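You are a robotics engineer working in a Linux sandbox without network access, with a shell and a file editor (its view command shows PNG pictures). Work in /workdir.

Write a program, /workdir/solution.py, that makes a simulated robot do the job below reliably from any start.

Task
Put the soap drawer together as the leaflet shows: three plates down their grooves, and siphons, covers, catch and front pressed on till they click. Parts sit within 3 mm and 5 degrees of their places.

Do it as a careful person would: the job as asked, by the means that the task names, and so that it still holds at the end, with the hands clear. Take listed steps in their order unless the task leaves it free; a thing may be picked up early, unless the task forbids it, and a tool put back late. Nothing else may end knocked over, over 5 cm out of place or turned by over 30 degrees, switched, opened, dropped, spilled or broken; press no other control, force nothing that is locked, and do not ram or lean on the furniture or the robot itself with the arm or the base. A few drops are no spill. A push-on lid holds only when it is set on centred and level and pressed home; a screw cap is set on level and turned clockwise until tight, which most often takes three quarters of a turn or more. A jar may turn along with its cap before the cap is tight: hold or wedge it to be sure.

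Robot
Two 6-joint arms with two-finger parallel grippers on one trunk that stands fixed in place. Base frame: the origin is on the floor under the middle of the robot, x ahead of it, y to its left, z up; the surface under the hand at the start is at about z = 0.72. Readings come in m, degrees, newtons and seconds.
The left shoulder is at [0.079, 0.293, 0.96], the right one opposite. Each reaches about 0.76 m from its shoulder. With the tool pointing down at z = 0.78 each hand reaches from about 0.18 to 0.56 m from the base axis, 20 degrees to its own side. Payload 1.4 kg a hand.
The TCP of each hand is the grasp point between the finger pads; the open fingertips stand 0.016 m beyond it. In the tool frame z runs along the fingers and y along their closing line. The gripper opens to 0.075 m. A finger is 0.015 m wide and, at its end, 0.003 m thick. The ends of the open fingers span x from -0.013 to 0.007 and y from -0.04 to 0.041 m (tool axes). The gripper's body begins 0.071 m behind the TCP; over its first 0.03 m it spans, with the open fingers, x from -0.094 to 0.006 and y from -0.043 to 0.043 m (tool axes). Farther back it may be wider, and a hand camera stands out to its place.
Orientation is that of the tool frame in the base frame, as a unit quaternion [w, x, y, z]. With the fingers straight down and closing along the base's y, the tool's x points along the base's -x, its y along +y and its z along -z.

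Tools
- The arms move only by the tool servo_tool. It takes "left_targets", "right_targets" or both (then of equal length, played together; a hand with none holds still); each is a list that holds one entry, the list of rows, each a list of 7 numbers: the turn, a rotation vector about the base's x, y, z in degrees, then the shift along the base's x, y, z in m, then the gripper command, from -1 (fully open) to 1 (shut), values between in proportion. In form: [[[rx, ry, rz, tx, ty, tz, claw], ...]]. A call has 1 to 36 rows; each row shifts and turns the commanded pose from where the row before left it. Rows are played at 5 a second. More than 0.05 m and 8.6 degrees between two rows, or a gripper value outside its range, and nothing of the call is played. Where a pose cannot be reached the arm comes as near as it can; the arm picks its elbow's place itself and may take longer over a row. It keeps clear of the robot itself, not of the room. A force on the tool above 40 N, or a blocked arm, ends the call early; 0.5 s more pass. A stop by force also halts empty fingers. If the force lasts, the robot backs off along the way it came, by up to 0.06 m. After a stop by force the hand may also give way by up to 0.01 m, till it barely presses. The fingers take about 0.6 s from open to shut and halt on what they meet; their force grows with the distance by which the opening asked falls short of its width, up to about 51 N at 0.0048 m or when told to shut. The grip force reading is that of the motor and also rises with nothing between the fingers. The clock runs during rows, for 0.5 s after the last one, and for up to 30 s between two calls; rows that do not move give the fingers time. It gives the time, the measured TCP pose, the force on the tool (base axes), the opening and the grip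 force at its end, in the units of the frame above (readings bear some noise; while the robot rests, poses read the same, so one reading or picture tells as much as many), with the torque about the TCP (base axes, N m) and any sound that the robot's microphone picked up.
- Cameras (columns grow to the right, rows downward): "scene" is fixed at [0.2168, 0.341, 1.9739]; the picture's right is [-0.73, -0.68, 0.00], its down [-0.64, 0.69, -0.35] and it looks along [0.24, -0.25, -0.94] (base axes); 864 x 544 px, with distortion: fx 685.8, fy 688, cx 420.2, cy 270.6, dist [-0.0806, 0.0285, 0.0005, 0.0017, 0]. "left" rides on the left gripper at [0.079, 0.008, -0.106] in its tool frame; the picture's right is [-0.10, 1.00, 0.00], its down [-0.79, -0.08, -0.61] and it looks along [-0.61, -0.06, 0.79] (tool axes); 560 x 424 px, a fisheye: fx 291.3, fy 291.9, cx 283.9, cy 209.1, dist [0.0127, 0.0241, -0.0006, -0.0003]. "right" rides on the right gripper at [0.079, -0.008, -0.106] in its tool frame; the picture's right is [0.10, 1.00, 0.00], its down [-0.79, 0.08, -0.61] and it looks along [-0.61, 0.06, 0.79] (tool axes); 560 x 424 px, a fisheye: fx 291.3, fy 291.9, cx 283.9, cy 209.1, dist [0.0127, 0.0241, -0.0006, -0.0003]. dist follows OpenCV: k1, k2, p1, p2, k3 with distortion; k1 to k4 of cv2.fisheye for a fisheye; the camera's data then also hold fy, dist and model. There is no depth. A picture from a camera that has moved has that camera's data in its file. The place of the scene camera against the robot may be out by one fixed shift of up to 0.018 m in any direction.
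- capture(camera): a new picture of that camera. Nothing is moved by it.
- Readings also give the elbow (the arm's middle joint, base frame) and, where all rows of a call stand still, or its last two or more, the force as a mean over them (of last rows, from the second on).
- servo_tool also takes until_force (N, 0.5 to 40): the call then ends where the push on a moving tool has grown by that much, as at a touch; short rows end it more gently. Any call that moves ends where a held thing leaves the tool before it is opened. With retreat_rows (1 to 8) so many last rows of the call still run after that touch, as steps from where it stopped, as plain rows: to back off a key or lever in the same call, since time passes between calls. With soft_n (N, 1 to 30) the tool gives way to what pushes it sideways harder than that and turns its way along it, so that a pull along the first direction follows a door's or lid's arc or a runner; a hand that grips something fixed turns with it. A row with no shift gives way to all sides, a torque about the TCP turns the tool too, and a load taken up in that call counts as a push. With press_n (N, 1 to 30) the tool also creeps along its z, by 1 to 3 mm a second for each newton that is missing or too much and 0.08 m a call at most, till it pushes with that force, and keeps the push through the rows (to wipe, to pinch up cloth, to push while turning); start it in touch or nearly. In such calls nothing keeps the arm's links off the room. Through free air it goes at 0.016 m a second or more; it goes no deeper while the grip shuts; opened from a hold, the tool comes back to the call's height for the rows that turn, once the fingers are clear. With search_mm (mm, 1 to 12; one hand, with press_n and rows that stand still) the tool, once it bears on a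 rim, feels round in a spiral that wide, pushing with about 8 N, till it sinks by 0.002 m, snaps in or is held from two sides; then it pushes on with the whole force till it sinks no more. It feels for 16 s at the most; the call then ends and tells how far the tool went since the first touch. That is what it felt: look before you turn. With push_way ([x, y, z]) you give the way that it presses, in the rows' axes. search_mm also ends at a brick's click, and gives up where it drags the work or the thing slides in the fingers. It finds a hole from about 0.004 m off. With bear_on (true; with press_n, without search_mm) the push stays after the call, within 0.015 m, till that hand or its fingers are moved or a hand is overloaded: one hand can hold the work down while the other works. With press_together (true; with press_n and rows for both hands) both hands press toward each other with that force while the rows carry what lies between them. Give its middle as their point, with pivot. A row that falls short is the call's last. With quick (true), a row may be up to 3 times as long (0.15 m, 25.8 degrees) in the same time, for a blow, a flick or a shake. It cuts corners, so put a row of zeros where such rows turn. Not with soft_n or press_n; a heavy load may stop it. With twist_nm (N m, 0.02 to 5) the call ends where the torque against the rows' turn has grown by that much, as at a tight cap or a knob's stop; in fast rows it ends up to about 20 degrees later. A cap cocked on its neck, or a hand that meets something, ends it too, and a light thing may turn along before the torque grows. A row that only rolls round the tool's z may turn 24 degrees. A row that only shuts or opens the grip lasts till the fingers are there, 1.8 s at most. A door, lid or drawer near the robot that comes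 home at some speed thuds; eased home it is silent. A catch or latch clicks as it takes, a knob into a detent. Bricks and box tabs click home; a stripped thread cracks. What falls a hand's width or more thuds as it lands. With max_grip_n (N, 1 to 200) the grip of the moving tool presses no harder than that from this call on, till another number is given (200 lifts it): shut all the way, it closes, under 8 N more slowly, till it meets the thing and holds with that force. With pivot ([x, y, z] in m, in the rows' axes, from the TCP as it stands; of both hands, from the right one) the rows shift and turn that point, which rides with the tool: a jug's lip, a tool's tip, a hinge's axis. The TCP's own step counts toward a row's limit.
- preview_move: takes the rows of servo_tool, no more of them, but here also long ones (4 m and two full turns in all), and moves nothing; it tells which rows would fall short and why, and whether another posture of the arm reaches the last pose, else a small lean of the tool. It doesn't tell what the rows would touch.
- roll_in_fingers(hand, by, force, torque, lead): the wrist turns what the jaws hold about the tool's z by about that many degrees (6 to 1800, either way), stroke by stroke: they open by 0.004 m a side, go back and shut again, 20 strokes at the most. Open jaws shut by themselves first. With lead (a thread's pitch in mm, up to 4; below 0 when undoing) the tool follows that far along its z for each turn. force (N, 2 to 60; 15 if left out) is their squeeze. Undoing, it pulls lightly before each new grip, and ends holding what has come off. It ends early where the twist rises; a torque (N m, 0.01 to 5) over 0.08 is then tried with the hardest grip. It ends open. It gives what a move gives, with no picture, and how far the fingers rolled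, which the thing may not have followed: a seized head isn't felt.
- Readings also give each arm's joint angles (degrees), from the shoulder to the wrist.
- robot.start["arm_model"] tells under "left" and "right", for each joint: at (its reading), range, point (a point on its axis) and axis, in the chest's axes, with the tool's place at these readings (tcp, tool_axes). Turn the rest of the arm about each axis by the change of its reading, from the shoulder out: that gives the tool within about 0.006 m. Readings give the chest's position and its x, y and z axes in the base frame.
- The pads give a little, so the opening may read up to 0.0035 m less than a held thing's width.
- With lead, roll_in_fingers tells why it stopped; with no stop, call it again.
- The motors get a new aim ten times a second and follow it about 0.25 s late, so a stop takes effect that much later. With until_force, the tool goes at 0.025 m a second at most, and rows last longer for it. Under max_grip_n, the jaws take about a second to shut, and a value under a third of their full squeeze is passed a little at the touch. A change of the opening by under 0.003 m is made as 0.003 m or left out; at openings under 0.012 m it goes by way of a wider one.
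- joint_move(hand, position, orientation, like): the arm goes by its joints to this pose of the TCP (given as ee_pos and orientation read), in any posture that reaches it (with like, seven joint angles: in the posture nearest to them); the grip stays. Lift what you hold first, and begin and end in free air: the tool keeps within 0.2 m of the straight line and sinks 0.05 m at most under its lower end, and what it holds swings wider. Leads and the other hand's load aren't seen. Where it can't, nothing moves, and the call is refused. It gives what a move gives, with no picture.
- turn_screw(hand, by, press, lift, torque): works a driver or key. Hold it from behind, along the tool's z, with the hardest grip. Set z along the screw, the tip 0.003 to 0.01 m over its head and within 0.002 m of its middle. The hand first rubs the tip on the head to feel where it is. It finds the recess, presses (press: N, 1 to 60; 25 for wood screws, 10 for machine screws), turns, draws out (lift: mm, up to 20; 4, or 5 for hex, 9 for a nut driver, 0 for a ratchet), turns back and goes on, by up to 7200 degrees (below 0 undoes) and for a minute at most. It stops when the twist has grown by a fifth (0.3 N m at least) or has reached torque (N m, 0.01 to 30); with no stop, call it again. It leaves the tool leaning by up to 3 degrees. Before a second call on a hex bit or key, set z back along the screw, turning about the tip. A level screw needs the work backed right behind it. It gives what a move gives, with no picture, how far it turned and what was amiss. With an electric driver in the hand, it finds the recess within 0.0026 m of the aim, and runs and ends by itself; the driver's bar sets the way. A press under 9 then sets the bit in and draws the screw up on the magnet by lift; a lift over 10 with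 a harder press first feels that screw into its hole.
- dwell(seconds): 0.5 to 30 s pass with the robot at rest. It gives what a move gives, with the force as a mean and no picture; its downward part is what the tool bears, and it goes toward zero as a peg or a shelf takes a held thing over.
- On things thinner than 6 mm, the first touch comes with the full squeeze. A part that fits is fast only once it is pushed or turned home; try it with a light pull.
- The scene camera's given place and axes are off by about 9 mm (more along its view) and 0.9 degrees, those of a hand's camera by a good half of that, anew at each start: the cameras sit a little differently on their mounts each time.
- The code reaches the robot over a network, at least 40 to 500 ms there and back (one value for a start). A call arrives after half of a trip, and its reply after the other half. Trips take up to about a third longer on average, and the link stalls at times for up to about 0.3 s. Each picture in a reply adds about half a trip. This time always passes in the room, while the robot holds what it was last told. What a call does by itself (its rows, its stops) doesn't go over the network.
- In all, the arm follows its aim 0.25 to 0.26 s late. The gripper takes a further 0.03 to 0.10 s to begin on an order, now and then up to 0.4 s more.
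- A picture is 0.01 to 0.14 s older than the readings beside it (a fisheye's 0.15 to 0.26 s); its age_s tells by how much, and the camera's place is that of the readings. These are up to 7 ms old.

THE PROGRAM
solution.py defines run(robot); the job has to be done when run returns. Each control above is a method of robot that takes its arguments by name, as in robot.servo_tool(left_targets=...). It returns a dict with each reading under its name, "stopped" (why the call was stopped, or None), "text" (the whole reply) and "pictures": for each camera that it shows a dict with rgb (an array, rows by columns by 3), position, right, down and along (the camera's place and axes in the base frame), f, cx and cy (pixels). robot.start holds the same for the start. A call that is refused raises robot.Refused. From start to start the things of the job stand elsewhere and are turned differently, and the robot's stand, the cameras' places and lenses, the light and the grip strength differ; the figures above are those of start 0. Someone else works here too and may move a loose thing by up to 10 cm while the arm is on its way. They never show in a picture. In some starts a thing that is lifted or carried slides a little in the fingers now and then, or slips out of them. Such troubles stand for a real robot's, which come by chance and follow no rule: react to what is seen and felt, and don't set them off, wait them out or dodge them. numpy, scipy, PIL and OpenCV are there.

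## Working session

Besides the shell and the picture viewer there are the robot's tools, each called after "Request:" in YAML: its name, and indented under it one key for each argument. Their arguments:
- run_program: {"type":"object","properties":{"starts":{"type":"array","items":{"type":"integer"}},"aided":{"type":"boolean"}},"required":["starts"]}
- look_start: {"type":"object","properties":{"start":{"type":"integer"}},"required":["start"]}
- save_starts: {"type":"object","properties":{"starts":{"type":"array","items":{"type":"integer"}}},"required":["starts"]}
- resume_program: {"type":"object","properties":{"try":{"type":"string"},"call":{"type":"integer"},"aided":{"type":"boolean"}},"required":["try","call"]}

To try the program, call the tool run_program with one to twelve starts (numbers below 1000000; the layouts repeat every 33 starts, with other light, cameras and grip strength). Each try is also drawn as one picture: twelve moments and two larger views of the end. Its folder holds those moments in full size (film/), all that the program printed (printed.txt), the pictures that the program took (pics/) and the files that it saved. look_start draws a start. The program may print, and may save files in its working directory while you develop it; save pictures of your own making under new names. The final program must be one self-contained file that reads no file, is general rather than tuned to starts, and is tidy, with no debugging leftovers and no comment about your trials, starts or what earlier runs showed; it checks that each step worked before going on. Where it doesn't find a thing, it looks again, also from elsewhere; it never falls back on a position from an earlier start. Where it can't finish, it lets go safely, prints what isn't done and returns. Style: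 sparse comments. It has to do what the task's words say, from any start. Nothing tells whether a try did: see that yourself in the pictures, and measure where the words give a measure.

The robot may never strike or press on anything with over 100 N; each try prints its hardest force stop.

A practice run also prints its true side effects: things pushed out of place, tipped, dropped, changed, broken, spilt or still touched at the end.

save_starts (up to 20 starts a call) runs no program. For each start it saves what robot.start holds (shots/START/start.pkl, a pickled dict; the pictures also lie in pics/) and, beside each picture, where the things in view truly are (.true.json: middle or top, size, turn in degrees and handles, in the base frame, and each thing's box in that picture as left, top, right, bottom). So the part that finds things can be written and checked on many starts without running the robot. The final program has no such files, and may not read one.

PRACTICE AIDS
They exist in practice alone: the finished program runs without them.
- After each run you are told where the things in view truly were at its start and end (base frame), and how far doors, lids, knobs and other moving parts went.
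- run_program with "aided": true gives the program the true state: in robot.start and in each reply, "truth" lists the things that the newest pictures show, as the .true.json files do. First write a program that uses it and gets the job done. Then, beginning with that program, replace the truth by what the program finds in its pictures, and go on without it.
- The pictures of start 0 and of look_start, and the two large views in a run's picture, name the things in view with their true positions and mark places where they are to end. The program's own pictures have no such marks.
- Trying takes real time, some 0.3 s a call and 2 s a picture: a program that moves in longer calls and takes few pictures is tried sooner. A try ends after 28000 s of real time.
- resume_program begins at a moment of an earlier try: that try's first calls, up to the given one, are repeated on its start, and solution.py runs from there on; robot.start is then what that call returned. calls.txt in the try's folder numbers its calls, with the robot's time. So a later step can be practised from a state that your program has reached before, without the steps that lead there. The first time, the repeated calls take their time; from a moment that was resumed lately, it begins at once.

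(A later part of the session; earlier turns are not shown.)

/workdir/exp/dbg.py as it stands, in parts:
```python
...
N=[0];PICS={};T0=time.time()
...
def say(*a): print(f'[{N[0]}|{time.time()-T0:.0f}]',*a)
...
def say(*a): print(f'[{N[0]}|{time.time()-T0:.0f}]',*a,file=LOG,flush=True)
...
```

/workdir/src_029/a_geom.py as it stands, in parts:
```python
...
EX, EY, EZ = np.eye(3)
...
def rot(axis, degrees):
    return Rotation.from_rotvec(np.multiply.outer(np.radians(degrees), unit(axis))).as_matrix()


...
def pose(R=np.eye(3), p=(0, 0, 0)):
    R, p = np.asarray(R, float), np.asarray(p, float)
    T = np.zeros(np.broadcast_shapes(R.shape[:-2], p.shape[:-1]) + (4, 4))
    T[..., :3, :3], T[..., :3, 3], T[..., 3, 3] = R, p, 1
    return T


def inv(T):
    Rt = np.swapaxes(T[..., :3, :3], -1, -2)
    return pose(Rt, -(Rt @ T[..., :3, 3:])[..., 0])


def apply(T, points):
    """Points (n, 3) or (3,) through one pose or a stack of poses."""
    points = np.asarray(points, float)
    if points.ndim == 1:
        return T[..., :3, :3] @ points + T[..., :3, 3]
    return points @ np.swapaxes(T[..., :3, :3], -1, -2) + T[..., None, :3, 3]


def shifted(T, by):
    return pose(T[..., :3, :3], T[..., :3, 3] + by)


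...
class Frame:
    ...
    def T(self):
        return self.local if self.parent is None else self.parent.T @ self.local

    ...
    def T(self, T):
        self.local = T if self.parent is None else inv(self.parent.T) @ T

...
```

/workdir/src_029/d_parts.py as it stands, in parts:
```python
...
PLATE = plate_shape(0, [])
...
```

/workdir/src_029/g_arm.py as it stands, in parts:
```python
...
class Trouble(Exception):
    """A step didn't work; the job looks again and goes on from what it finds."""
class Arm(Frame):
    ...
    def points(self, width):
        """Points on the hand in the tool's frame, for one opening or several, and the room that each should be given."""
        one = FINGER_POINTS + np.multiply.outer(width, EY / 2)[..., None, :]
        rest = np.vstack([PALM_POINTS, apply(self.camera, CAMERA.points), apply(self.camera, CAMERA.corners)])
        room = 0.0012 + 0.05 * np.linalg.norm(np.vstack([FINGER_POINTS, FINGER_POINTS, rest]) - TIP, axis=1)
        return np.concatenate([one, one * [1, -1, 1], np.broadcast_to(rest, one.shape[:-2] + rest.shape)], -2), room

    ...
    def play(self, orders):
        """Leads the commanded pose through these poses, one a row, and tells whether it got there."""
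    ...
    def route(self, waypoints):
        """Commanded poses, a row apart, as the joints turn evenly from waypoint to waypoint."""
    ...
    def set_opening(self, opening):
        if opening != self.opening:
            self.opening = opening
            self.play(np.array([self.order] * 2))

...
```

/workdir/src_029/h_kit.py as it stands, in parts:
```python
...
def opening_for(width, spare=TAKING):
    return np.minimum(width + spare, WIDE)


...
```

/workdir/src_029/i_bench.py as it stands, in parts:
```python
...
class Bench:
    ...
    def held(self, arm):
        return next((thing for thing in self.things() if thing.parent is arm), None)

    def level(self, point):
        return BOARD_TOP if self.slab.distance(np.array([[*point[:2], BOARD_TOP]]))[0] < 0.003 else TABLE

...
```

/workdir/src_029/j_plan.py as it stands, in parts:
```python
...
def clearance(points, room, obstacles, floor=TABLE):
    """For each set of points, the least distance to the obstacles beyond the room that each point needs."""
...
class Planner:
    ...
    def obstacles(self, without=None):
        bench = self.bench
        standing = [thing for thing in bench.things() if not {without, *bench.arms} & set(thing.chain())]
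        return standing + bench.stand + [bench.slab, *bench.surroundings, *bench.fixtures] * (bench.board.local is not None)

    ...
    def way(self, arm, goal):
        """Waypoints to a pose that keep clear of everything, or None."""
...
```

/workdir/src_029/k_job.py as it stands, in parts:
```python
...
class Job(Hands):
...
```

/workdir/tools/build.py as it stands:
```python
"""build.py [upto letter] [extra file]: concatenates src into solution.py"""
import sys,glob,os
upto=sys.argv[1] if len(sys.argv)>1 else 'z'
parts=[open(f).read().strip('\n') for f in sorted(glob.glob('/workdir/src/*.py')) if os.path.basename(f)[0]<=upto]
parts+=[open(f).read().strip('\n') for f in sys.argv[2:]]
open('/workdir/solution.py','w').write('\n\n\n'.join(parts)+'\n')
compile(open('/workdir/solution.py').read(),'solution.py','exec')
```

```bash
cd /workdir && grep -E "TROUBLE" runs/0{15,17,19,26,28,29}_*/log.txt | grep -v -E "10267|348" | sed 's/runs.//; s/.log.txt//; s/_start/_/' | cut -c1-120; cat exp/lay.py | head -40
```

```text
015_11:[363|706] TROUBLE the front siphon has moved
015_11:[602|1210] TROUBLE the right hand has no hold on the red catch
015_11:[617|1246] TROUBLE the right hand has no hold on the red catch
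015_11:[643|1340] TROUBLE the right hand has no hold on the red catch
015_11:[664|1405] TROUBLE the right hand has no hold on the red catch
015_11:[687|1463] TROUBLE the right hand has no hold on the red catch
015_11:[710|1500] TROUBLE the right hand has no hold on the red catch
015_12:[132|253] TROUBLE the grey divider has left its place
015_22:[355|769] TROUBLE the right arm was stopped on its way
015_22:[546|1174] TROUBLE the right hand has no hold on the red catch
015_43:[606|1311] TROUBLE the left hand has no clear way to the teal front
015_7:[49|116] TROUBLE the drawer has slipped out
017_16:[670|1506] TROUBLE the drawer is not where it should be
017_16:[679|1533] TROUBLE the drawer is not where it should be
017_50:[305|734] TROUBLE the left arm was stopped on its way
019_65:[342|880] TROUBLE the back siphon does not click
019_88:[60|162] TROUBLE the right arm was stopped on its way
026_217:[644|1669] TROUBLE the right arm was stopped on its way
026_60272:[276|720] TROUBLE the right hand has no hold on the back siphon
028_343:[60|123] TROUBLE the right arm was stopped on its way
028_345:[392|922] TROUBLE the right arm was stopped on its way
029_357:[421|1376] TROUBLE the yellow cover has left its place
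# practice set-up: before its turn each plate is laid flat and each cover is laid on its back
def lay(job,part,rests):
    P,B=job.planner,job.bench;rng=np.random.default_rng(int(abs(B.board.T[1,3])*1e6)+len(part.name))
    job.inspect(part)
    for tries in range(60):
        R=rot(EZ,rng.uniform(0,360))@rests[rng.integers(len(rests))]
        m=apply(B.board.T,np.r_[rng.uniform(-.11,-.04),rng.uniform(-.07,.07),0]) if rng.random()<.7 else np.r_[rng.uniform(.29,.34),rng.uniform(.2,.26)*np.sign(part.middle[1]),0]
        m[2]=B.level(m)-((part.shape.corners-part.shape.middle)@R[2]).min();place=pose(R,m-R@part.shape.middle)
        if clearance(apply(shifted(place,EZ*.008),part.shape.points),.004,P.obstacles(part))<0: continue
        P.insertions=lambda arm,p,g,slack=0:(P.rate(arm,p,place,g,.03)[0][0]+g.cost,np.array([place]*len(g.cost)))
        steps=P.plan(part);del P.insertions
        if 1<len(steps)<=2+(part.shape is COVER) and steps[-1].grasp.cost<2: break
    else: return say('LAY none')
    say('LAY',part.name,fmt(place))
    job.pick(part,steps[0])
    for s in steps[1:-1]: job.hand_over(part,s)
    job.put_down(part,place)
_assemble=Job.assemble;LAID=set()
def assemble(self,part):
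    if part not in LAID and (part.shape is COVER or part.kind.shape is PLATE):
        LAID.add(part)
        try: lay(self,part,part.kind.rests[1:] if part.shape is COVER else [rot(EY,s*73) for s in (1,-1)])
        except Trouble as t: say('LAY trouble',t)
        say('LAY end');part.astray=part.parent is None
    return _assemble(self,part)
Job.assemble=assemble
```

```bash
cd /workdir && cat > exp/move.py <<'EOF'
# practice set-up: the program's own belief of where a thing lies is shifted, as if the thing had been moved
RNG=[]
def mislead(job,thing):
    P,B=job.planner,job.bench
    if not RNG: RNG.append(np.random.default_rng(int(abs(B.board.T[1,3])*1e6)))
    rng=RNG[0]
    for tries in range(200):
        a=rng.uniform(0,6.283);d=rng.uniform(.025,.1)*np.array([np.cos(a),np.sin(a),0]);m=thing.middle
        d[2]=B.level(m+d)-B.level(m);R=rot(EZ,rng.uniform(-20,20));place=pose(R,m+d-R@m)@thing.T
        pts=apply(shifted(place,EZ*.006),thing.shape.points[::3])
        if .29<(m+d)[0]<.66 and clearance(pts,.003,P.obstacles(thing))>0:
            say('MISLEAD',thing.name,'true',m*1e3,'by',d*1e3);thing.T=place;return
    say('MISLEAD none')
SEEN=set()
_inspect=Job.inspect
def inspect(self,part):
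    first=part not in SEEN and part.kind.shape is not PLATE;SEEN.add(part);early=first and (N[0]%3==0)
    if early: mislead(self,part)
    _inspect(self,part)
    if first and not early: mislead(self,part)
Job.inspect=inspect
_move=Job.move_drawer
def move_drawer(self,places):
    if 'd' not in SEEN and N[0]%2: SEEN.add('d');mislead(self,self.drawer)
    return _move(self,places)
Job.move_drawer=move_drawer
_pick=Job.pick
def pick(self,part,step):
    _pick(self,part,step)
    if part is not self.drawer and 'w' not in SEEN and N[0]%5==0: SEEN.add('w');mislead(self,self.drawer)
Job.pick=pick
EOF
python3 tools/build.py z exp/dbg.py exp/move.py && cd tools && cat smoke.py && (time OMP_NUM_THREADS=1 timeout 550 python3 smoke.py 2>&1 | tail -8)
```

```text
"""runs the built solution.py (orient, survey, then the assembly with a perfect robot) on drawn pictures"""
from synth import *
import importlib.util
sp=importlib.util.spec_from_file_location('sol','/workdir/solution.py');os.chdir('/workdir/tmp');sol=importlib.util.module_from_spec(sp);sp.loader.exec_module(sol)
n=int(sys.argv[1]) if sys.argv[1:] else 3
ref,_=layout(n);B=ref.bench;rng=np.random.default_rng(0)
world=[b.frozen() for b in [B.board,*B.things(),*B.fixtures]]+[Body('s',Shape([box(-160,160,-330,330,-8,0)],100),'wood',B.board.T)]
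rb=Dry(pickle.load(open(f'/workdir/shots/{n}/start.pkl','rb')));job=sol.Job(rb);cams={a.name:a.camera.copy() for a in job.arms}
def capture(camera):
    a=job.arms[camera=='right'];robot=[b for x in job.arms for b in x.hand(Frame(x.read),x.width)[:3]]
    return dict(pictures={camera:render(rb.start['pictures'][camera],a.read@cams[camera],world+robot,rng)},text='',stopped=None)
rb.capture=capture;t=time.time()
job.orient();job.survey()
print([(p.name[:6],p.local is not None and int(min(np.linalg.norm(p.middle-q.middle) for q in B.things() if q.colour==p.colour)*1e3)) for p in [job.drawer]+job.parts])
for p in job.parts[3:]: job.inspect(p)
def look(*arms,at=None):
    vs=[]
    for a in arms: v=sol.View(rb.start['pictures'][a.name]);v.local=a.T@a.camera;vs.append(v)
    return vs,[]
job.bench.look=look;job.bench.search=lambda p,*a:sol.Find(1,1,p.T);g=job.grasp
def find(things):
    for p in things: p.astray=False
def grasp(arm,part,gr,*h): rb.want=gr.width;return g(arm,part,gr,*h)
def press(arm,part): part.clicked=True
job.grasp,job.press,job.find=grasp,press,find;job.orient=job.survey=lambda:None
for p in job.bench.things(): p.astray=False
sol.Job=lambda robot:job
sol.run(rb);print(rb.calls,'calls',round(time.time()-t),'s')
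  File "/workdir/solution.py", line 1996, in inspect
    _inspect(self,part)
    ~~~~~~~~^^^^^^^^^^^
  File "/workdir/solution.py", line 1955, in g
    r=f(self,*a,**k)
  File "/workdir/solution.py", line 1798, in inspect
    raise Trouble(f'the {part.name} has left its place')
sol.Trouble: the back siphon has left its place
real	0m31.615s
user	0m29.674s
sys	0m1.694s
```

Request:
run_program:
  starts: [361,362,365,367,369,371]

```text
start 361: the program ran to its end; ended at 1647 s after 812 calls; force stops 0; side effects: none; picture: runs/030_start361/film.png
truly, at the start (base frame, m): blue liquid gate middle [0.507, -0.2, 0.76], turned -90.0 degrees; grey divider middle [0.507, -0.312, 0.76], turned -90.0 degrees; orange lint comb middle [0.565, -0.255, 0.76], turned -90.0 degrees; blue siphon cap middle [0.642, -0.183, 0.74], turned -79.0 degrees; pink well cover middle [0.477, 0.085, 0.74], turned -90.0 degrees; blue siphon cap middle [0.448, 0.308, 0.733], turned 19.0 degrees; yellow well cover middle [0.477, 0.173, 0.74], turned -90.0 degrees; red stop catch middle [0.47, 0.242, 0.743], turned -90.0 degrees; teal drawer front middle [0.443, -0.257, 0.739], turned 73.0 degrees; yellow t-shirt middle [0.566, -0.532, 0.752], its own corners (two of the hem, then the upper outer ends) [[0.57, -0.611, 0.721], [0.562, -0.539, 0.721], [0.664, -0.483, 0.721], [0.489, -0.587, 0.721]], the middle of its top edge [0.588, -0.448, 0.725], 20% lying open
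truly, at the end (base frame, m): blue liquid gate middle [0.5, -0.024, 0.763], turned -90.0 degrees; grey divider middle [0.552, -0.025, 0.763], turned -90.0 degrees; orange lint comb middle [0.605, -0.024, 0.763], turned -90.0 degrees; blue siphon cap middle [0.601, -0.089, 0.763], turned -153.0 degrees; pink well cover middle [0.488, -0.088, 0.783], turned -90.0 degrees; blue siphon cap middle [0.508, -0.089, 0.763], turned -9.0 degrees; yellow well cover middle [0.581, -0.089, 0.783], turned -90.0 degrees; red stop catch middle [0.641, -0.025, 0.78], turned -89.0 degrees; teal drawer front middle [0.425, -0.051, 0.762], turned -90.0 degrees; yellow t-shirt middle [0.566, -0.532, 0.752], its own corners (two of the hem, then the upper outer ends) [[0.57, -0.611, 0.721], [0.562, -0.539, 0.721], [0.664, -0.483, 0.721], [0.489, -0.587, 0.721]], the middle of its top edge [0.588, -0.448, 0.725], 20% lying open
The soap drawer is put together.

start 362: the program ran to its end; ended at 1160 s after 788 calls; force stops 0; side effects: none; picture: runs/030_start362/film.png
truly, at the start (base frame, m): blue liquid gate middle [0.507, -0.05, 0.76], turned -90.0 degrees; grey divider middle [0.507, -0.162, 0.76], turned -90.0 degrees; orange lint comb middle [0.565, -0.105, 0.76], turned -90.0 degrees; blue siphon cap middle [0.654, 0.218, 0.74], turned -20.0 degrees; pink well cover middle [0.477, 0.235, 0.74], turned -90.0 degrees; blue siphon cap middle [0.422, 0.444, 0.734], turned 143.0 degrees; yellow well cover middle [0.477, 0.323, 0.74], turned -90.0 degrees; red stop catch middle [0.47, 0.392, 0.743], turned -90.0 degrees; teal drawer front middle [0.444, -0.105, 0.762], turned -90.0 degrees; yellow t-shirt middle [0.566, -0.382, 0.752], its own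 corners (two of the hem, then the upper outer ends) [[0.57, -0.461, 0.721], [0.562, -0.389, 0.721], [0.664, -0.333, 0.721], [0.489, -0.437, 0.721]], the middle of its top edge [0.588, -0.298, 0.725], 20% lying open; white soap drawer middle [0.542, 0.1, 0.753], turned -90.0 degrees; green work board middle [0.58, 0.1, 0.731], turned -90.0 degrees
truly, at the end (base frame, m): blue liquid gate middle [0.498, 0.128, 0.763], turned -90.0 degrees; grey divider middle [0.55, 0.128, 0.763], turned -90.0 degrees; orange lint comb middle [0.602, 0.129, 0.763], turned -89.0 degrees; blue siphon cap middle [0.599, 0.064, 0.763], turned -25.0 degrees; pink well cover middle [0.486, 0.064, 0.783], turned -90.0 degrees; blue siphon cap middle [0.506, 0.064, 0.763], turned -58.0 degrees; yellow well cover middle [0.579, 0.064, 0.783], turned -90.0 degrees; red stop catch middle [0.638, 0.129, 0.78], turned -89.0 degrees; teal drawer front middle [0.422, 0.1, 0.762], turned -89.0 degrees; yellow t-shirt middle [0.566, -0.382, 0.752], its own corners (two of the hem, then the upper outer ends) [[0.57, -0.461, 0.721], [0.562, -0.389, 0.721], [0.664, -0.333, 0.721], [0.489, -0.437, 0.721]], the middle of its top edge [0.588, -0.298, 0.725], 20% lying open
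The soap drawer is put together.

start 365: the program ran to its end; ended at 1395 s after 686 calls; force stops 0; side effects: none; picture: runs/030_start365/film.png
truly, at the start (base frame, m): blue liquid gate middle [0.507, -0.1, 0.76], turned -90.0 degrees; grey divider middle [0.507, -0.212, 0.76], turned -90.0 degrees; orange lint comb middle [0.565, -0.155, 0.76], turned -90.0 degrees; blue siphon cap middle [0.669, 0.209, 0.74], turned -16.0 degrees; pink well cover middle [0.477, 0.185, 0.74], turned -90.0 degrees; blue siphon cap middle [0.365, 0.324, 0.734], turned 154.0 degrees; yellow well cover middle [0.477, 0.273, 0.74], turned -90.0 degrees; red stop catch middle [0.47, 0.342, 0.743], turned -90.0 degrees; teal drawer front middle [0.444, -0.155, 0.762], turned -90.0 degrees; white soap drawer middle [0.541, 0.05, 0.753], turned -90.0 degrees; green work board middle [0.58, 0.05, 0.731], turned -90.0 degrees; yellow t-shirt middle [0.566, -0.432, 0.752], its own corners (two of the hem, then the upper outer ends) [[0.57, -0.511, 0.721], [0.562, -0.439, 0.721], [0.664, -0.383, 0.721], [0.489, -0.487, 0.721]], the middle of its top edge [0.589, -0.348, 0.725], 20% lying open
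truly, at the end (base frame, m): blue liquid gate middle [0.5, 0.074, 0.763], turned -90.0 degrees; grey divider middle [0.552, 0.074, 0.763], turned -90.0 degrees; orange lint comb middle [0.604, 0.075, 0.763], turned -90.0 degrees; blue siphon cap middle [0.601, 0.01, 0.763], turned -42.0 degrees; pink well cover middle [0.488, 0.01, 0.783], turned -90.0 degrees; blue siphon cap middle [0.508, 0.01, 0.763], turned -59.0 degrees; yellow well cover middle [0.581, 0.01, 0.783], turned -90.0 degrees; red stop catch middle [0.64, 0.075, 0.78], turned -89.0 degrees; teal drawer front middle [0.424, 0.047, 0.762], turned -89.0 degrees; yellow t-shirt middle [0.566, -0.432, 0.752], its own corners (two of the hem, then the upper outer ends) [[0.57, -0.511, 0.721], [0.562, -0.439, 0.721], [0.664, -0.383, 0.721], [0.489, -0.487, 0.721]], the middle of its top edge [0.589, -0.348, 0.725], 20% lying open
The soap drawer is put together.

start 367: the program ran to its end; ended at 1393 s after 889 calls; force stops 0; side effects: none; picture: runs/030_start367/film.png
truly, at the start (base frame, m): blue liquid gate middle [0.507, -0.15, 0.76], turned -90.0 degrees; grey divider middle [0.507, -0.262, 0.76], turned -90.0 degrees; orange lint comb middle [0.565, -0.205, 0.76], turned -90.0 degrees; blue siphon cap middle [0.632, -0.126, 0.74], turned -115.0 degrees; pink well cover middle [0.477, 0.135, 0.74], turned -90.0 degrees; blue siphon cap middle [0.5, 0.342, 0.734], turned 152.0 degrees; yellow well cover middle [0.477, 0.223, 0.74], turned -90.0 degrees; red stop catch middle [0.453, 0.304, 0.735], turned -114.0 degrees; teal drawer front middle [0.444, -0.205, 0.762], turned -90.0 degrees; yellow t-shirt middle [0.566, -0.482, 0.752], its own corners (two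 of the hem, then the upper outer ends) [[0.57, -0.561, 0.721], [0.562, -0.489, 0.721], [0.664, -0.433, 0.721], [0.489, -0.537, 0.721]], the middle of its top edge [0.588, -0.398, 0.725], 20% lying open
truly, at the end (base frame, m): blue liquid gate middle [0.501, 0.027, 0.763], turned -90.0 degrees; grey divider middle [0.553, 0.027, 0.763], turned -90.0 degrees; orange lint comb middle [0.605, 0.027, 0.763], turned -90.0 degrees; blue siphon cap middle [0.602, -0.037, 0.763], turned -180.0 degrees; pink well cover middle [0.489, -0.037, 0.783], turned -90.0 degrees; blue siphon cap middle [0.509, -0.037, 0.763], turned -1.0 degrees; yellow well cover middle [0.582, -0.037, 0.783], turned -90.0 degrees; red stop catch middle [0.641, 0.027, 0.78], turned -91.0 degrees; teal drawer front middle [0.425, 0.0, 0.762], turned -90.0 degrees; yellow t-shirt middle [0.566, -0.482, 0.752], its own corners (two of the hem, then the upper outer ends) [[0.57, -0.561, 0.721], [0.562, -0.489, 0.721], [0.664, -0.433, 0.721], [0.489, -0.537, 0.721]], the middle of its top edge [0.588, -0.398, 0.725], 20% lying open
The soap drawer is put together.

start 369: the program ran to its end; ended at 1305 s after 740 calls; force stops 0; side effects: none; picture: runs/030_start369/film.png
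truly, at the start (base frame, m): blue liquid gate middle [0.507, -0.1, 0.76], turned -90.0 degrees; grey divider middle [0.507, -0.212, 0.76], turned -90.0 degrees; orange lint comb middle [0.565, -0.155, 0.76], turned -90.0 degrees; blue siphon cap middle [0.632, 0.253, 0.74], turned -115.0 degrees; pink well cover middle [0.477, 0.185, 0.74], turned -90.0 degrees; blue siphon cap middle [0.531, 0.453, 0.732], turned -94.0 degrees; yellow well cover middle [0.477, 0.273, 0.74], turned -90.0 degrees; red stop catch middle [0.47, 0.342, 0.743], turned -90.0 degrees; teal drawer front middle [0.444, -0.155, 0.762], turned -90.0 degrees; yellow t-shirt middle [0.566, -0.432, 0.752], its own corners (two of the hem, then the upper outer ends) [[0.57, -0.511, 0.721], [0.562, -0.439, 0.721], [0.664, -0.383, 0.721], [0.489, -0.487, 0.721]], the middle of its top edge [0.588, -0.348, 0.725], 20% lying open
truly, at the end (base frame, m): blue liquid gate middle [0.499, 0.077, 0.763], turned -90.0 degrees; grey divider middle [0.551, 0.076, 0.763], turned -90.0 degrees; orange lint comb middle [0.603, 0.076, 0.763], turned -90.0 degrees; blue siphon cap middle [0.6, 0.012, 0.763], turned 20.0 degrees; pink well cover middle [0.487, 0.012, 0.783], turned -90.0 degrees; blue siphon cap middle [0.507, 0.012, 0.763], turned -123.0 degrees; yellow well cover middle [0.58, 0.012, 0.783], turned -90.0 degrees; red stop catch middle [0.64, 0.077, 0.78], turned -90.0 degrees; teal drawer front middle [0.424, 0.049, 0.762], turned -90.0 degrees; yellow t-shirt middle [0.566, -0.432, 0.752], its own corners (two of the hem, then the upper outer ends) [[0.57, -0.511, 0.721], [0.562, -0.439, 0.721], [0.664, -0.383, 0.721], [0.489, -0.487, 0.721]], the middle of its top edge [0.588, -0.348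, 0.725], 20% lying open
The soap drawer is put together.

start 371: the program ran to its end; ended at 1556 s after 746 calls; force stops 0; side effects: none; picture: runs/030_start371/film.png
truly, at the start (base frame, m): blue liquid gate middle [0.507, -0.1, 0.76], turned -90.0 degrees; grey divider middle [0.507, -0.212, 0.76], turned -90.0 degrees; orange lint comb middle [0.565, -0.155, 0.76], turned -90.0 degrees; blue siphon cap middle [0.638, 0.251, 0.74], turned 123.0 degrees; pink well cover middle [0.477, 0.185, 0.74], turned -90.0 degrees; blue siphon cap middle [0.433, 0.417, 0.732], turned 17.0 degrees; yellow well cover middle [0.477, 0.273, 0.74], turned -90.0 degrees; red stop catch middle [0.48, 0.346, 0.735], turned -135.0 degrees; teal drawer front middle [0.444, -0.155, 0.762], turned -90.0 degrees; yellow t-shirt middle [0.566, -0.432, 0.752], its own corners (two of the hem, then the upper outer ends) [[0.57, -0.511, 0.721], [0.562, -0.439, 0.721], [0.664, -0.383, 0.721], [0.489, -0.487, 0.721]], the middle of its top edge [0.589, -0.348, 0.725], 20% lying open
truly, at the end (base frame, m): blue liquid gate middle [0.503, 0.077, 0.763], turned -90.0 degrees; grey divider middle [0.554, 0.078, 0.763], turned -90.0 degrees; orange lint comb middle [0.606, 0.077, 0.763], turned -90.0 degrees; blue siphon cap middle [0.603, 0.012, 0.763], turned -169.0 degrees; pink well cover middle [0.49, 0.013, 0.783], turned -90.0 degrees; blue siphon cap middle [0.51, 0.013, 0.763], turned 18.0 degrees; yellow well cover middle [0.583, 0.012, 0.783], turned -90.0 degrees; red stop catch middle [0.642, 0.076, 0.78], turned -92.0 degrees; teal drawer front middle [0.426, 0.05, 0.762], turned -90.0 degrees; yellow t-shirt middle [0.566, -0.432, 0.752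], its own corners (two of the hem, then the upper outer ends) [[0.57, -0.511, 0.721], [0.562, -0.439, 0.721], [0.664, -0.383, 0.721], [0.489, -0.487, 0.721]], the middle of its top edge [0.589, -0.348, 0.725], 20% lying open
The soap drawer is put together.
```

```bash
cd /workdir && for f in runs/030_*/log.txt; do echo "== $f"; grep -E "MISLEAD|TROUBLE|stopped" $f | sed -E 's/\|[0-9]+\]//; s/ true \[[^]]*\]//; s/TROUBLE the/!/; s/is not where it should be/NW/; s/has left its place/LEFT/; s/MISLEAD/M/; s/ +/ /g; s/\.[0-9]?//g' | tr '\n' ' '; echo; done
```

```text
== runs/030_start361/log.txt
[240 M back siphon by [10 31 0 ] [244 ! back siphon has moved [357 M front siphon by [-11 -35 8 ] [361 ! front siphon NW [459 ! yellow cover LEFT [513 M pink cover by [24 77 0 ] [521 ! pink cover LEFT [586 M red catch by [ 22 -95 0 ] [590 ! red catch NW [659 M teal front by [-75 -20 -8 ] [662 ! teal front NW [779 M drawer by [ 96 -19 8 ] [783 ! drawer has moved 
== runs/030_start362/log.txt
[225 M back siphon by [-45 42 0 ] [229 ! back siphon NW [352 M front siphon by [-18 -17 0 ] [356 ! front siphon has moved [471 M yellow cover by [-55 -9 0 ] [475 ! yellow cover has moved [535 M pink cover by [ 25 -40 0 ] [539 ! pink cover has moved [606 M red catch by [-52 -61 0 ] [610 ! red catch NW [681 M teal front by [-7 40 0 ] [686 ! teal front has moved 
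== runs/030_start365/log.txt
[195 M back siphon by [-15 -83 0 ] [199 ! back siphon NW [225 M drawer by [-24 -9 0 ] [288 M front siphon by [-38 10 0 ] [292 ! front siphon has moved [387 M yellow cover by [63 68 0 ] [395 ! yellow cover LEFT [444 M pink cover by [-54 32 0 ] [452 ! pink cover LEFT [522 M red catch by [54 11 0 ] [526 ! red catch NW [591 M teal front by [ 5 95 0 ] [596 ! teal front NW [653 M drawer by [ -3 -30 0 ] [658 ! drawer has moved 
== runs/030_start367/log.txt
[262 M back siphon by [22 65 0 ] [267 ! back siphon NW [295 M drawer by [ 25 -43 0 ] [463 M front siphon by [23 25 0 ] [467 ! front siphon has moved [558 M yellow cover by [69 48 0 ] [566 ! yellow cover LEFT [624 M pink cover by [ 8 -45 0 ] [628 ! pink cover has moved [702 M red catch by [ 79 -37 0 ] [706 ! red catch NW [798 M teal front by [ 7 -61 0 ] [802 ! teal front NW 
== runs/030_start369/log.txt
[165 M drawer by [-19 17 0 ] [195 M back siphon by [-84 43 0 ] [202 ! back siphon LEFT [334 M front siphon by [ -6 -51 0 ] [338 ! front siphon NW [450 M yellow cover by [19 19 0 ] [454 ! yellow cover has moved [510 M pink cover by [97 -6 0 ] [518 ! pink cover LEFT [582 M red catch by [ 27 -14 0 ] [586 ! red catch has moved [650 M teal front by [-19 63 0 ] [655 ! teal front NW 
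== runs/030_start371/log.txt
[198 M back siphon by [-32 27 0 ] [202 ! back siphon has moved [321 M front siphon by [ 20 -37 8 ] [329 ! front siphon LEFT [410 M yellow cover by [-23 -11 0 ] [414 ! yellow cover has moved [486 M pink cover by [-4 43 0 ] [494 ! pink cover LEFT [556 M red catch by [-56 -31 0 ] [560 ! red catch NW [585 M drawer by [ 4 -80 0 ] [590 ! drawer has moved [646 M teal front by [ 19 -84 0 ] [651 ! teal front has moved [709 M drawer by [-9 41 0 ] [714 ! drawer NW 
```

```bash
cd /workdir && cat > exp/drop.py <<'EOF'
# practice set-up: some parts are let go at a random point of their way, to test the recovery
DROPPED=set();RNG=[]
_go=Job.go
def go(self,arm,goal):
    load=self.bench.held(arm)
    if load is None or load in DROPPED or load is self.drawer: return _go(self,arm,goal)
    if not RNG: RNG.append(np.random.default_rng(int(abs(self.bench.board.T[1,3])*1e6)))
    rng=RNG[0];way=self.planner.way(arm,goal)
    if way is None or rng.random()>.45: return _go(self,arm,goal)
    DROPPED.add(load);orders=arm.route(way);arm.play(orders[:max(1,int(len(orders)*rng.uniform(.1,.75)))])
    say('DROP',load.name,'at',load.middle*1e3,'in drawer',apply(inv(self.drawer.T),load.middle)*1e3)
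    arm.set_opening(opening_for(arm.width,.01));arm.set_opening(0);arm.order=arm.read
    raise Trouble('dropped')
Job.go=go
_attempt=Job.attempt
def attempt(self,step,*a):
    try: return _attempt(self,step,*a)
    except Trouble as t:
        if not a or a[0] not in self.parts: raise
        print('GAVE UP',a[0].name,t);say('GAVE UP',a[0].name,t);a[0].astray=False;_attempt(self,self.stand_back)
Job.attempt=attempt
EOF
python3 tools/build.py z exp/dbg.py exp/drop.py && cd tools && (time OMP_NUM_THREADS=1 timeout 550 python3 smoke.py 2>&1 | tail -8); grep DROP ../tmp/log.txt; for f in ../runs/0{15,17,19,26,27,28}_*/log.txt; do grep -H -A12 "held thing left" $f | grep -m1 locate | sed 's/.*runs.//; s/.log.txt//' ; done
```

```text
[('drawer', 0), ('orange', 0), ('grey d', 0), ('blue l', 0), ('back s', 1), ('front ', 0), ('yellow', 1), ('pink c', 2), ('red ca', 0), ('teal f', 0)]
The soap drawer is put together.
262 calls 69 s
[147|50] DROP back siphon at [483.  107.9 824.8] in drawer [ 103.5 -183.7  104.8]
[184|58] DROP front siphon at [358.6  31.5 838.1] in drawer [ 30.1 -57.5 118.1]
[229|65] DROP pink cover at [379.7  32.5 839.5] in drawer [ 30.6 -78.6 119.5]
[264|70] DROP teal front at [ 362.6 -116.4  900.6] in drawer [-117.9  -57.9  180.6]
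015_start7-[52|125] locate drawer [528.6  87.8 727.6] [ 0.1  0.3 -1.9]
017_start50-[308|742] locate front siphon [409.6 107.3 740. ] [-75.9  79.4  61.5]
019_start88-[63|173] locate drawer [487.3  32.4 727.9] [ 0.2 -0.1  6. ]
026_start10267-[79|204] locate drawer [421.4 -11.5 727.6] [-0.3 -0.3 32.6]
026_start217-[651|1698] locate drawer [317.8  -7.1 719.3] [-0.   0.  82.9]
027_start304-[1120|2545] locate drawer [348.1  -9.2 723.8] [-2.  -2.5 76.5]
028_start343-[67|144] locate drawer [459.5 -25.9 730.2] [ 1.2 -4.2 25.5]
028_start345-[400|941] locate front siphon [406.7  66.8 727.8] [ 74.2  56.7 -85. ]
real	1m11.490s
user	1m8.942s
sys	0m2.388s
```

```bash
cd /workdir && sed -i 's/orders\[:max(1,int(len(orders)\*rng.uniform(.1,.75)))\]/orders[:max(1,min(len(orders)-3,rng.integers(6,20)))]/' exp/drop.py && grep -c "rng.integers" exp/drop.py && python3 tools/build.py z exp/dbg.py exp/drop.py && cd tools && OMP_NUM_THREADS=1 timeout 550 python3 smoke.py 2>&1 | tail -2
```

```text
1
The soap drawer is put together.
259 calls 64 s
```

Request:
run_program:
  starts: [373,375,378,380,383,386]

```text
start 373: the program ran to its end; ended at 3684 s after 1772 calls; force stops 1, the hardest at 40 N; side effects: none; picture: runs/031_start373/film.png
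truly, at the start (base frame, m): blue liquid gate middle [0.507, -0.1, 0.76], turned -90.0 degrees; grey divider middle [0.507, -0.212, 0.76], turned -90.0 degrees; orange lint comb middle [0.565, -0.155, 0.76], turned -90.0 degrees; blue siphon cap middle [0.628, 0.262, 0.74], turned 83.0 degrees; pink well cover middle [0.477, 0.185, 0.74], turned -90.0 degrees; blue siphon cap middle [0.384, 0.364, 0.734], turned 46.0 degrees; yellow well cover middle [0.477, 0.273, 0.74], turned -90.0 degrees; red stop catch middle [0.47, 0.342, 0.743], turned -90.0 degrees; teal drawer front middle [0.42, -0.172, 0.737], turned -99.0 degrees; white soap drawer middle [0.541, 0.05, 0.753], turned -90.0 degrees; green work board middle [0.58, 0.05, 0.731], turned -90.0 degrees; yellow t-shirt middle [0.566, -0.432, 0.752], its own corners (two of the hem, then the upper outer ends) [[0.57, -0.511, 0.721], [0.562, -0.439, 0.721], [0.664, -0.383, 0.721], [0.489, -0.487, 0.721]], the middle of its top edge [0.589, -0.348, 0.725], 20% lying open; blue work board middle [0.352, 0.228, 0.534], turned -90.0 degrees
truly, at the end (base frame, m): blue liquid gate middle [0.276, -0.022, 0.78], turned 172.0 degrees; grey divider middle [0.278, -0.003, 0.74], turned 8.0 degrees; orange lint comb middle [0.289, 0.081, 0.755], turned -8.0 degrees; blue siphon cap middle [0.349, 0.051, 0.735], turned 136.0 degrees; pink well cover middle [0.337, -0.043, 0.775], turned -8.0 degrees; blue siphon cap middle [0.339, -0.023, 0.755], turned -108.0 degrees; yellow well cover middle [0.349, 0.05, 0.775], turned -8.0 degrees; red stop catch middle [0.294, 0.117, 0.772], turned -8.0 degrees; teal drawer front middle [0.291, -0.1, 0.754], turned -8.0 degrees; yellow t-shirt middle [0.566, -0.432, 0.752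], its own corners (two of the hem, then the upper outer ends) [[0.57, -0.511, 0.721], [0.562, -0.439, 0.721], [0.664, -0.383, 0.721], [0.489, -0.487, 0.721]], the middle of its top edge [0.589, -0.348, 0.725], 20% lying open
truly, parts that move: soap bar drawer slides from 0 (shut) to 300 (open) mm: 0 at the start, 0 to 0 on the way, 0 at the end
GAVE UP grey divider the grey divider has left its place
GAVE UP blue liquid gate the blue liquid gate does not sit right
GAVE UP back siphon no way was found to bring the back siphon to its place
Stopped: no way was found to move the drawer.
Not done: grey divider, blue liquid gate, back siphon

start 375: the program ran to its end; ended at 1783 s after 897 calls; force stops 0; side effects: none; picture: runs/031_start375/film.png
truly, at the start (base frame, m): blue liquid gate middle [0.507, -0.1, 0.76], turned -90.0 degrees; grey divider middle [0.507, -0.212, 0.76], turned -90.0 degrees; orange lint comb middle [0.565, -0.155, 0.76], turned -90.0 degrees; blue siphon cap middle [0.66, -0.07, 0.74], turned -164.0 degrees; pink well cover middle [0.477, 0.185, 0.74], turned -90.0 degrees; blue siphon cap middle [0.533, 0.409, 0.732], turned 110.0 degrees; yellow well cover middle [0.477, 0.273, 0.74], turned -90.0 degrees; red stop catch middle [0.451, 0.357, 0.735], turned -148.0 degrees; teal drawer front middle [0.423, -0.144, 0.739], turned -123.0 degrees; yellow t-shirt middle [0.566, -0.432, 0.752], its own corners (two of the hem, then the upper outer ends) [[0.57, -0.511, 0.721], [0.562, -0.439, 0.721], [0.664, -0.383, 0.721], [0.489, -0.487, 0.721]], the middle of its top edge [0.588, -0.348, 0.725], 20% lying open; white soap drawer middle [0.542, 0.05, 0.753], turned -90.0 degrees; green work board middle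 [0.58, 0.05, 0.731], turned -90.0 degrees
truly, at the end (base frame, m): blue liquid gate middle [0.502, 0.077, 0.763], turned -90.0 degrees; grey divider middle [0.553, 0.077, 0.763], turned -90.0 degrees; orange lint comb middle [0.606, 0.077, 0.763], turned -90.0 degrees; blue siphon cap middle [0.602, 0.012, 0.763], turned -144.0 degrees; pink well cover middle [0.489, 0.012, 0.783], turned -90.0 degrees; blue siphon cap middle [0.509, 0.012, 0.763], turned 19.0 degrees; yellow well cover middle [0.582, 0.012, 0.783], turned -90.0 degrees; red stop catch middle [0.642, 0.076, 0.78], turned -91.0 degrees; teal drawer front middle [0.426, 0.05, 0.762], turned -90.0 degrees; yellow t-shirt middle [0.566, -0.432, 0.752], its own corners (two of the hem, then the upper outer ends) [[0.57, -0.511, 0.721], [0.562, -0.439, 0.721], [0.664, -0.383, 0.721], [0.489, -0.487, 0.721]], the middle of its top edge [0.588, -0.348, 0.725], 20% lying open
The soap drawer is put together.

start 378: the program ran to its end; ended at 1864 s after 1120 calls; force stops 0; side effects: none; picture: runs/031_start378/film.png
truly, at the start (base frame, m): blue liquid gate middle [0.507, -0.1, 0.76], turned -90.0 degrees; grey divider middle [0.507, -0.212, 0.76], turned -90.0 degrees; orange lint comb middle [0.565, -0.155, 0.76], turned -90.0 degrees; blue siphon cap middle [0.623, 0.204, 0.74], turned 123.0 degrees; pink well cover middle [0.477, 0.185, 0.74], turned -90.0 degrees; blue siphon cap middle [0.597, 0.36, 0.74], turned 177.0 degrees; yellow well cover middle [0.477, 0.273, 0.74], turned -90.0 degrees; red stop catch middle [0.452, 0.351, 0.735], turned -157.0 degrees; teal drawer front middle [0.432, -0.141, 0.739], turned -77.0 degrees; yellow t-shirt middle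 [0.566, -0.432, 0.752], its own corners (two of the hem, then the upper outer ends) [[0.57, -0.511, 0.721], [0.562, -0.439, 0.721], [0.664, -0.383, 0.721], [0.489, -0.487, 0.721]], the middle of its top edge [0.588, -0.348, 0.725], 20% lying open
truly, at the end (base frame, m): blue liquid gate middle [0.5, 0.076, 0.763], turned -90.0 degrees; grey divider middle [0.553, 0.076, 0.763], turned -90.0 degrees; orange lint comb middle [0.604, 0.076, 0.763], turned 90.0 degrees; blue siphon cap middle [0.601, 0.012, 0.763], turned 71.0 degrees; pink well cover middle [0.488, 0.011, 0.783], turned -90.0 degrees; blue siphon cap middle [0.508, 0.012, 0.763], turned -170.0 degrees; yellow well cover middle [0.581, 0.012, 0.783], turned -90.0 degrees; red stop catch middle [0.641, 0.076, 0.78], turned -90.0 degrees; teal drawer front middle [0.425, 0.048, 0.762], turned -90.0 degrees; yellow t-shirt middle [0.566, -0.432, 0.752], its own corners (two of the hem, then the upper outer ends) [[0.57, -0.511, 0.721], [0.562, -0.439, 0.721], [0.664, -0.383, 0.721], [0.489, -0.487, 0.721]], the middle of its top edge [0.588, -0.348, 0.725], 20% lying open
The soap drawer is put together.

start 380: the program ran to its end; ended at 1312 s after 717 calls; force stops 0; side effects: none; picture: runs/031_start380/film.png
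truly, at the start (base frame, m): blue liquid gate middle [0.507, -0.05, 0.76], turned -90.0 degrees; grey divider middle [0.507, -0.162, 0.76], turned -90.0 degrees; orange lint comb middle [0.565, -0.105, 0.76], turned -90.0 degrees; blue siphon cap middle [0.57, 0.24, 0.756], turned -90.0 degrees; pink well cover middle [0.477, 0.235, 0.74], turned -90.0 degrees; blue siphon cap middle [0.354, 0.366, 0.732], turned 16.0 degrees; yellow well cover middle [0.477, 0.323, 0.74], turned -90.0 degrees; red stop catch middle [0.47, 0.392, 0.743], turned -90.0 degrees; teal drawer front middle [0.444, -0.105, 0.762], turned -90.0 degrees; yellow t-shirt middle [0.566, -0.382, 0.752], its own corners (two of the hem, then the upper outer ends) [[0.57, -0.461, 0.721], [0.562, -0.389, 0.721], [0.664, -0.333, 0.721], [0.489, -0.437, 0.721]], the middle of its top edge [0.589, -0.298, 0.725], 20% lying open; white soap drawer middle [0.541, 0.1, 0.753], turned -90.0 degrees; green work board middle [0.58, 0.1, 0.731], turned -90.0 degrees
truly, at the end (base frame, m): blue liquid gate middle [0.5, 0.127, 0.763], turned -90.0 degrees; grey divider middle [0.552, 0.127, 0.763], turned -90.0 degrees; orange lint comb middle [0.604, 0.127, 0.763], turned -90.0 degrees; blue siphon cap middle [0.601, 0.062, 0.763], turned 82.0 degrees; pink well cover middle [0.444, -0.009, 0.746], turned 90.0 degrees; blue siphon cap middle [0.508, 0.062, 0.763], turned -139.0 degrees; yellow well cover middle [0.581, 0.062, 0.783], turned -90.0 degrees; red stop catch middle [0.641, 0.126, 0.78], turned -89.0 degrees; teal drawer front middle [0.425, 0.099, 0.762], turned -90.0 degrees; yellow t-shirt middle [0.566, -0.382, 0.752], its own corners (two of the hem, then the upper outer ends) [[0.57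, -0.461, 0.721], [0.562, -0.389, 0.721], [0.664, -0.333, 0.721], [0.489, -0.437, 0.721]], the middle of its top edge [0.589, -0.298, 0.725], 20% lying open
GAVE UP pink cover no way was found to bring the pink cover to its place
Not done: pink cover

start 383: the program ran to its end; ended at 1426 s after 844 calls; force stops 0; side effects: none; picture: runs/031_start383/film.png
truly, at the start (base frame, m): blue liquid gate middle [0.507, -0.1, 0.76], turned -90.0 degrees; grey divider middle [0.507, -0.212, 0.76], turned -90.0 degrees; orange lint comb middle [0.565, -0.155, 0.76], turned -90.0 degrees; blue siphon cap middle [0.57, 0.19, 0.756], turned -90.0 degrees; pink well cover middle [0.477, 0.185, 0.74], turned -90.0 degrees; blue siphon cap middle [0.465, 0.401, 0.733], turned 132.0 degrees; yellow well cover middle [0.477, 0.273, 0.74], turned -90.0 degrees; red stop catch middle [0.47, 0.342, 0.743], turned -90.0 degrees; teal drawer front middle [0.444, -0.155, 0.762], turned -90.0 degrees; white soap drawer middle [0.542, 0.05, 0.753], turned -90.0 degrees; green work board middle [0.58, 0.05, 0.731], turned -90.0 degrees; yellow t-shirt middle [0.566, -0.432, 0.752], its own corners (two of the hem, then the upper outer ends) [[0.57, -0.511, 0.721], [0.562, -0.439, 0.721], [0.664, -0.383, 0.721], [0.489, -0.487, 0.721]], the middle of its top edge [0.588, -0.348, 0.725], 20% lying open
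truly, at the end (base frame, m): blue liquid gate middle [0.499, 0.077, 0.77], turned -90.0 degrees; grey divider middle [0.55, 0.076, 0.768], turned -90.0 degrees; orange lint comb middle [0.602, 0.077, 0.766], turned -90.0 degrees; blue siphon cap middle [0.599, 0.013, 0.769], turned 134.0 degrees; pink well cover middle [0.406, 0.009, 0.736], turned 179.0 degrees; blue siphon cap middle [0.506, 0.012, 0.773], turned -20.0 degrees; yellow well cover middle [0.58, 0.013, 0.789], turned -90.0 degrees; red stop catch middle [0.639, 0.077, 0.78], turned -89.0 degrees; teal drawer front middle [0.422, 0.049, 0.774], turned -90.0 degrees; yellow t-shirt middle [0.566, -0.432, 0.752], its own corners (two of the hem, then the upper outer ends) [[0.57, -0.511, 0.721], [0.562, -0.439, 0.721], [0.664, -0.383, 0.721], [0.489, -0.487, 0.721]], the middle of its top edge [0.588, -0.348, 0.725], 20% lying open
GAVE UP pink cover no way was found to bring the pink cover to its place
Not done: pink cover

start 386: the program ran to its end; ended at 1921 s after 903 calls; force stops 0; side effects: none; picture: runs/031_start386/film.png
truly, at the start (base frame, m): blue liquid gate middle [0.507, -0.15, 0.76], turned -90.0 degrees; grey divider middle [0.507, -0.262, 0.76], turned -90.0 degrees; orange lint comb middle [0.565, -0.205, 0.76], turned -90.0 degrees; blue siphon cap middle [0.631, 0.192, 0.74], turned 80.0 degrees; pink well cover middle [0.477, 0.135, 0.74], turned -90.0 degrees; blue siphon cap middle [0.394, 0.342, 0.734], turned 6.0 degrees; yellow well cover middle [0.477, 0.223, 0.74], turned -90.0 degrees; red stop catch middle [0.488, 0.298, 0.735], turned -123.0 degrees; teal drawer front middle [0.444, -0.205, 0.762], turned -90.0 degrees; white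 soap drawer middle [0.541, 0.0, 0.753], turned -90.0 degrees; green work board middle [0.58, 0.0, 0.731], turned -90.0 degrees; yellow t-shirt middle [0.566, -0.482, 0.752], its own corners (two of the hem, then the upper outer ends) [[0.57, -0.561, 0.721], [0.562, -0.489, 0.721], [0.664, -0.433, 0.721], [0.489, -0.537, 0.721]], the middle of its top edge [0.588, -0.398, 0.725], 20% lying open
truly, at the end (base frame, m): blue liquid gate middle [0.5, 0.026, 0.763], turned 90.0 degrees; grey divider middle [0.553, 0.025, 0.763], turned -90.0 degrees; orange lint comb middle [0.605, 0.025, 0.763], turned -90.0 degrees; blue siphon cap middle [0.601, -0.039, 0.763], turned -11.0 degrees; pink well cover middle [0.488, -0.039, 0.783], turned -90.0 degrees; blue siphon cap middle [0.508, -0.039, 0.763], turned -44.0 degrees; yellow well cover middle [0.581, -0.039, 0.783], turned -90.0 degrees; red stop catch middle [0.641, 0.024, 0.78], turned -91.0 degrees; teal drawer front middle [0.425, -0.002, 0.762], turned -90.0 degrees; yellow t-shirt middle [0.566, -0.482, 0.752], its own corners (two of the hem, then the upper outer ends) [[0.57, -0.561, 0.721], [0.562, -0.489, 0.721], [0.664, -0.433, 0.721], [0.489, -0.537, 0.721]], the middle of its top edge [0.588, -0.398, 0.725], 20% lying open
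The soap drawer is put together.
```

```bash
cd /workdir && for f in runs/031_*/log.txt; do echo "== $f"; grep -E "DROP|TROUBLE|stopped|GAVE|DONE" $f | grep -v "TROUBLE dropped" | sed -E 's/\|[0-9]+\]//; s/ at \[[^]]*\] in drawer//; s/TROUBLE (the )?/!/; s/is not where it should be/NW/; s/has left its place/LEFT/; s/no way was found to bring the .*/NOWAY/; s/assemble DONE.*/ok/; s/servo_tool .*/STOP/; s/GAVE UP.*/GAVEUP/; s/ +/ /g; s/\.[0-9]?//g; s/^\[[0-9]+ ok/ok/; s/(orange lint|grey|blue liquid|yellow|pink|red|teal) //' | awk '{k=$0; sub(/^\[[0-9]+ /,"",k); if(k==p&&k!="ok") printf "*"; else printf " %s",$0; p=k}'; echo; done
```

```text
== runs/031_start373/log.txt
 [103 DROP comb [ 56 -13 184] [126 !comb NW ok [262 DROP divider [ 16 28 126] [300 !divider LEFT********** [566 GAVEUP [582 DROP gate [-35 -38 134] [680 !gate does not sit right** [792 !gate LEFT [902 !gate does not sit right* [973 !gate NW [1029 !gate does not sit right [1036 !gate LEFT [1091 STOP [1095 !gate does not sit right* [1160 GAVEUP [1187 DROP back siphon [ 79 -49 156] [1205 !NOWAY********** [1265 GAVEUP [1310 DROP front siphon [-39 -82 181] ok ok ok ok ok [1770 !no way was found to move the drawer***********
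== runs/031_start375/log.txt
 [88 DROP comb [ -29 -130 173] ok [201 DROP divider [-18 -38 133] [219 !divider LEFT ok ok ok ok ok ok [706 DROP catch [ 287 -143 83] ok ok
== runs/031_start378/log.txt
 [82 DROP comb [ 22 -72 178] [179 !right arm was stopped on its way [181 !left arm was stopped on its way** ok [232 DROP divider [-119 -158 117] ok [347 DROP gate [-40 -77 127] ok [489 DROP back siphon [ 45 -118 91] ok ok [735 DROP cover [ 96 -55 124] ok ok ok [989 DROP front [-28 -77 167] ok
== runs/031_start380/log.txt
 ok ok ok [225 DROP back siphon [ 71 -53 124] ok ok [396 DROP cover [128 -67 120 ] [425 !cover NW* ok [514 DROP cover [ 37 -70 121] [532 !NOWAY********** [592 GAVEUP ok ok [705 !right arm was stopped on its way
== runs/031_start383/log.txt
 ok [123 DROP divider [-143 -125 162] ok ok [315 DROP back siphon [ 67 -37 116] ok [379 DROP front siphon [413 -87 126] ok ok [535 DROP cover [ -0 -54 124] [568 !right hand has no hold on the cover [576 !NOWAY********* [630 GAVEUP ok [704 DROP front [-116 -70 128 ] ok
== runs/031_start386/log.txt
 ok [143 DROP divider [-30 -34 181] ok [241 DROP gate [-137 -165 140] ok [392 DROP back siphon [ 67 -38 120 ] ok [454 DROP front siphon [ 223 -166 91 ] ok ok ok ok [763 DROP front [-118 -30 186] ok
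```

```bash
cd /workdir && grep -h -B2 -A1 -E "arm was stopped on" runs/031_start378/log.txt runs/031_start380/log.txt | cut -c1-330 | head -24; ls runs/031_start380/ov/05[23]*.jpg runs/031_start383/ov/05[4-7]*.jpg | sed 's/.*ov.//' | tr '\n' ' '; grep -E "^\[(532|576|553|55[0-9])\|.*(offset|plan)" runs/031_start38[03]/log.txt | cut -c1-260
```

```text
[178|455] > insert orange lint comb
[179|467] servo_tool ['right hand out of reach, approached as far as the arm can: row 26 (row 26: the arm would meet the other arm; short by 0.005 m and 4.0 degrees)']
[179|467] TROUBLE the right arm was stopped on its way
[179|467] > recover
--
[180|469] set_opening left 75.0 -> 74.5
[181|479] servo_tool ['left hand out of reach, approached as far as the arm can: row 30 (row 30: the arm would meet the other arm; short by 0.007 m and 3.0 degrees)']
[181|479] TROUBLE the left arm was stopped on its way
[181|479] > recover
--
[181|479] set_opening left 75.0 -> 74.5
[182|481] servo_tool ['left hand out of reach, approached as far as the arm can: row 2 (row 2: the arm would meet the other arm; short by 0.006 m and 3.0 degrees)']
[182|481] TROUBLE the left arm was stopped on its way
[182|481] > recover
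--
[182|481] set_opening left 75.0 -> 74.5
[183|482] servo_tool ['left hand out of reach, approached as far as the arm can: row 1 (row 1: the arm would meet the other arm; short by 0.008 m and 1.0 degrees)']
[183|482] TROUBLE the left arm was stopped on its way
[183|482] > recover
--
[704|1766] > put_down drawer
[705|1789] servo_tool ["right hand out of reach, approached as far as the arm can: row 29 (row 29: the arm would meet the robot's body; short by 0.006 m and 1.0 degrees)", 'the right forearm leant on something, up to 10 N']
[705|1789] TROUBLE the right arm was stopped on its way
[705|1789] > recover
0524_left.jpg 0524_right.jpg 0529_right.jpg 0532_right.jpg 0535_right.jpg 0538_right.jpg 0544_left.jpg 0544_right.jpg 0549_left.jpg 0552_left.jpg 0557_right.jpg 0560_right.jpg 0563_right.jpg 0566_right.jpg 0573_left.jpg 0576_left.jpg 0579_left.jpg runs/031_start380/log.txt:[532|1280] offset [ 56.9 -85.1  -7.5] [101.9 -95.7 -42.2] drawer [324.1  -4.6 720.1] [-0.1 -0.1 88.1]
runs/031_start380/log.txt:[532|1280] plan []
runs/031_start380/log.txt:[550|1335] offset [ 56.8 -84.8  -7.3] [101.3 -95.8 -42.2] drawer [324.3  -4.7 720.2] [-0.1 -0.  88.1]
runs/031_start380/log.txt:[550|1336] plan []
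runs/031_start380/log.txt:[556|1354] offset [ 56.7 -85.1  -7.5] [101.7 -95.8 -42.7] drawer [324.   -4.8 720.2] [-0.1 -0.  88.2]
runs/031_start380/log.txt:[556|1354] plan []
runs/031_start383/log.txt:[552|1189] offset [ 64.9 -56.8 -25.4] [-45.3   1.6   0.4] drawer [322.8  -4.1 719.8] [-0.1 -0.1 86.6]
runs/031_start383/log.txt:[552|1190] plan right w5 at[-1.5 -8.1 28.1] z[0.01, -0.03, -1.0] xz-0.01 room27 | left w3 at[43.3  2.5  7.4] z[0.31, -0.82, -0.48] xz-0.87 room33 | right w5 at[-1.5  1.  27.9] z[0.38, 0.48, -0.79] xz-0.21 room61 | right w5 at[-1.5  1.
runs/031_start383/log.txt:[576|1248] offset [ 65.8 -46.6 -15.1] [135.7   0.5  -2.4] drawer [322.3  -4.3 719.8] [-0.1 -0.1 86.6]
runs/031_start383/log.txt:[576|1248] plan []
```

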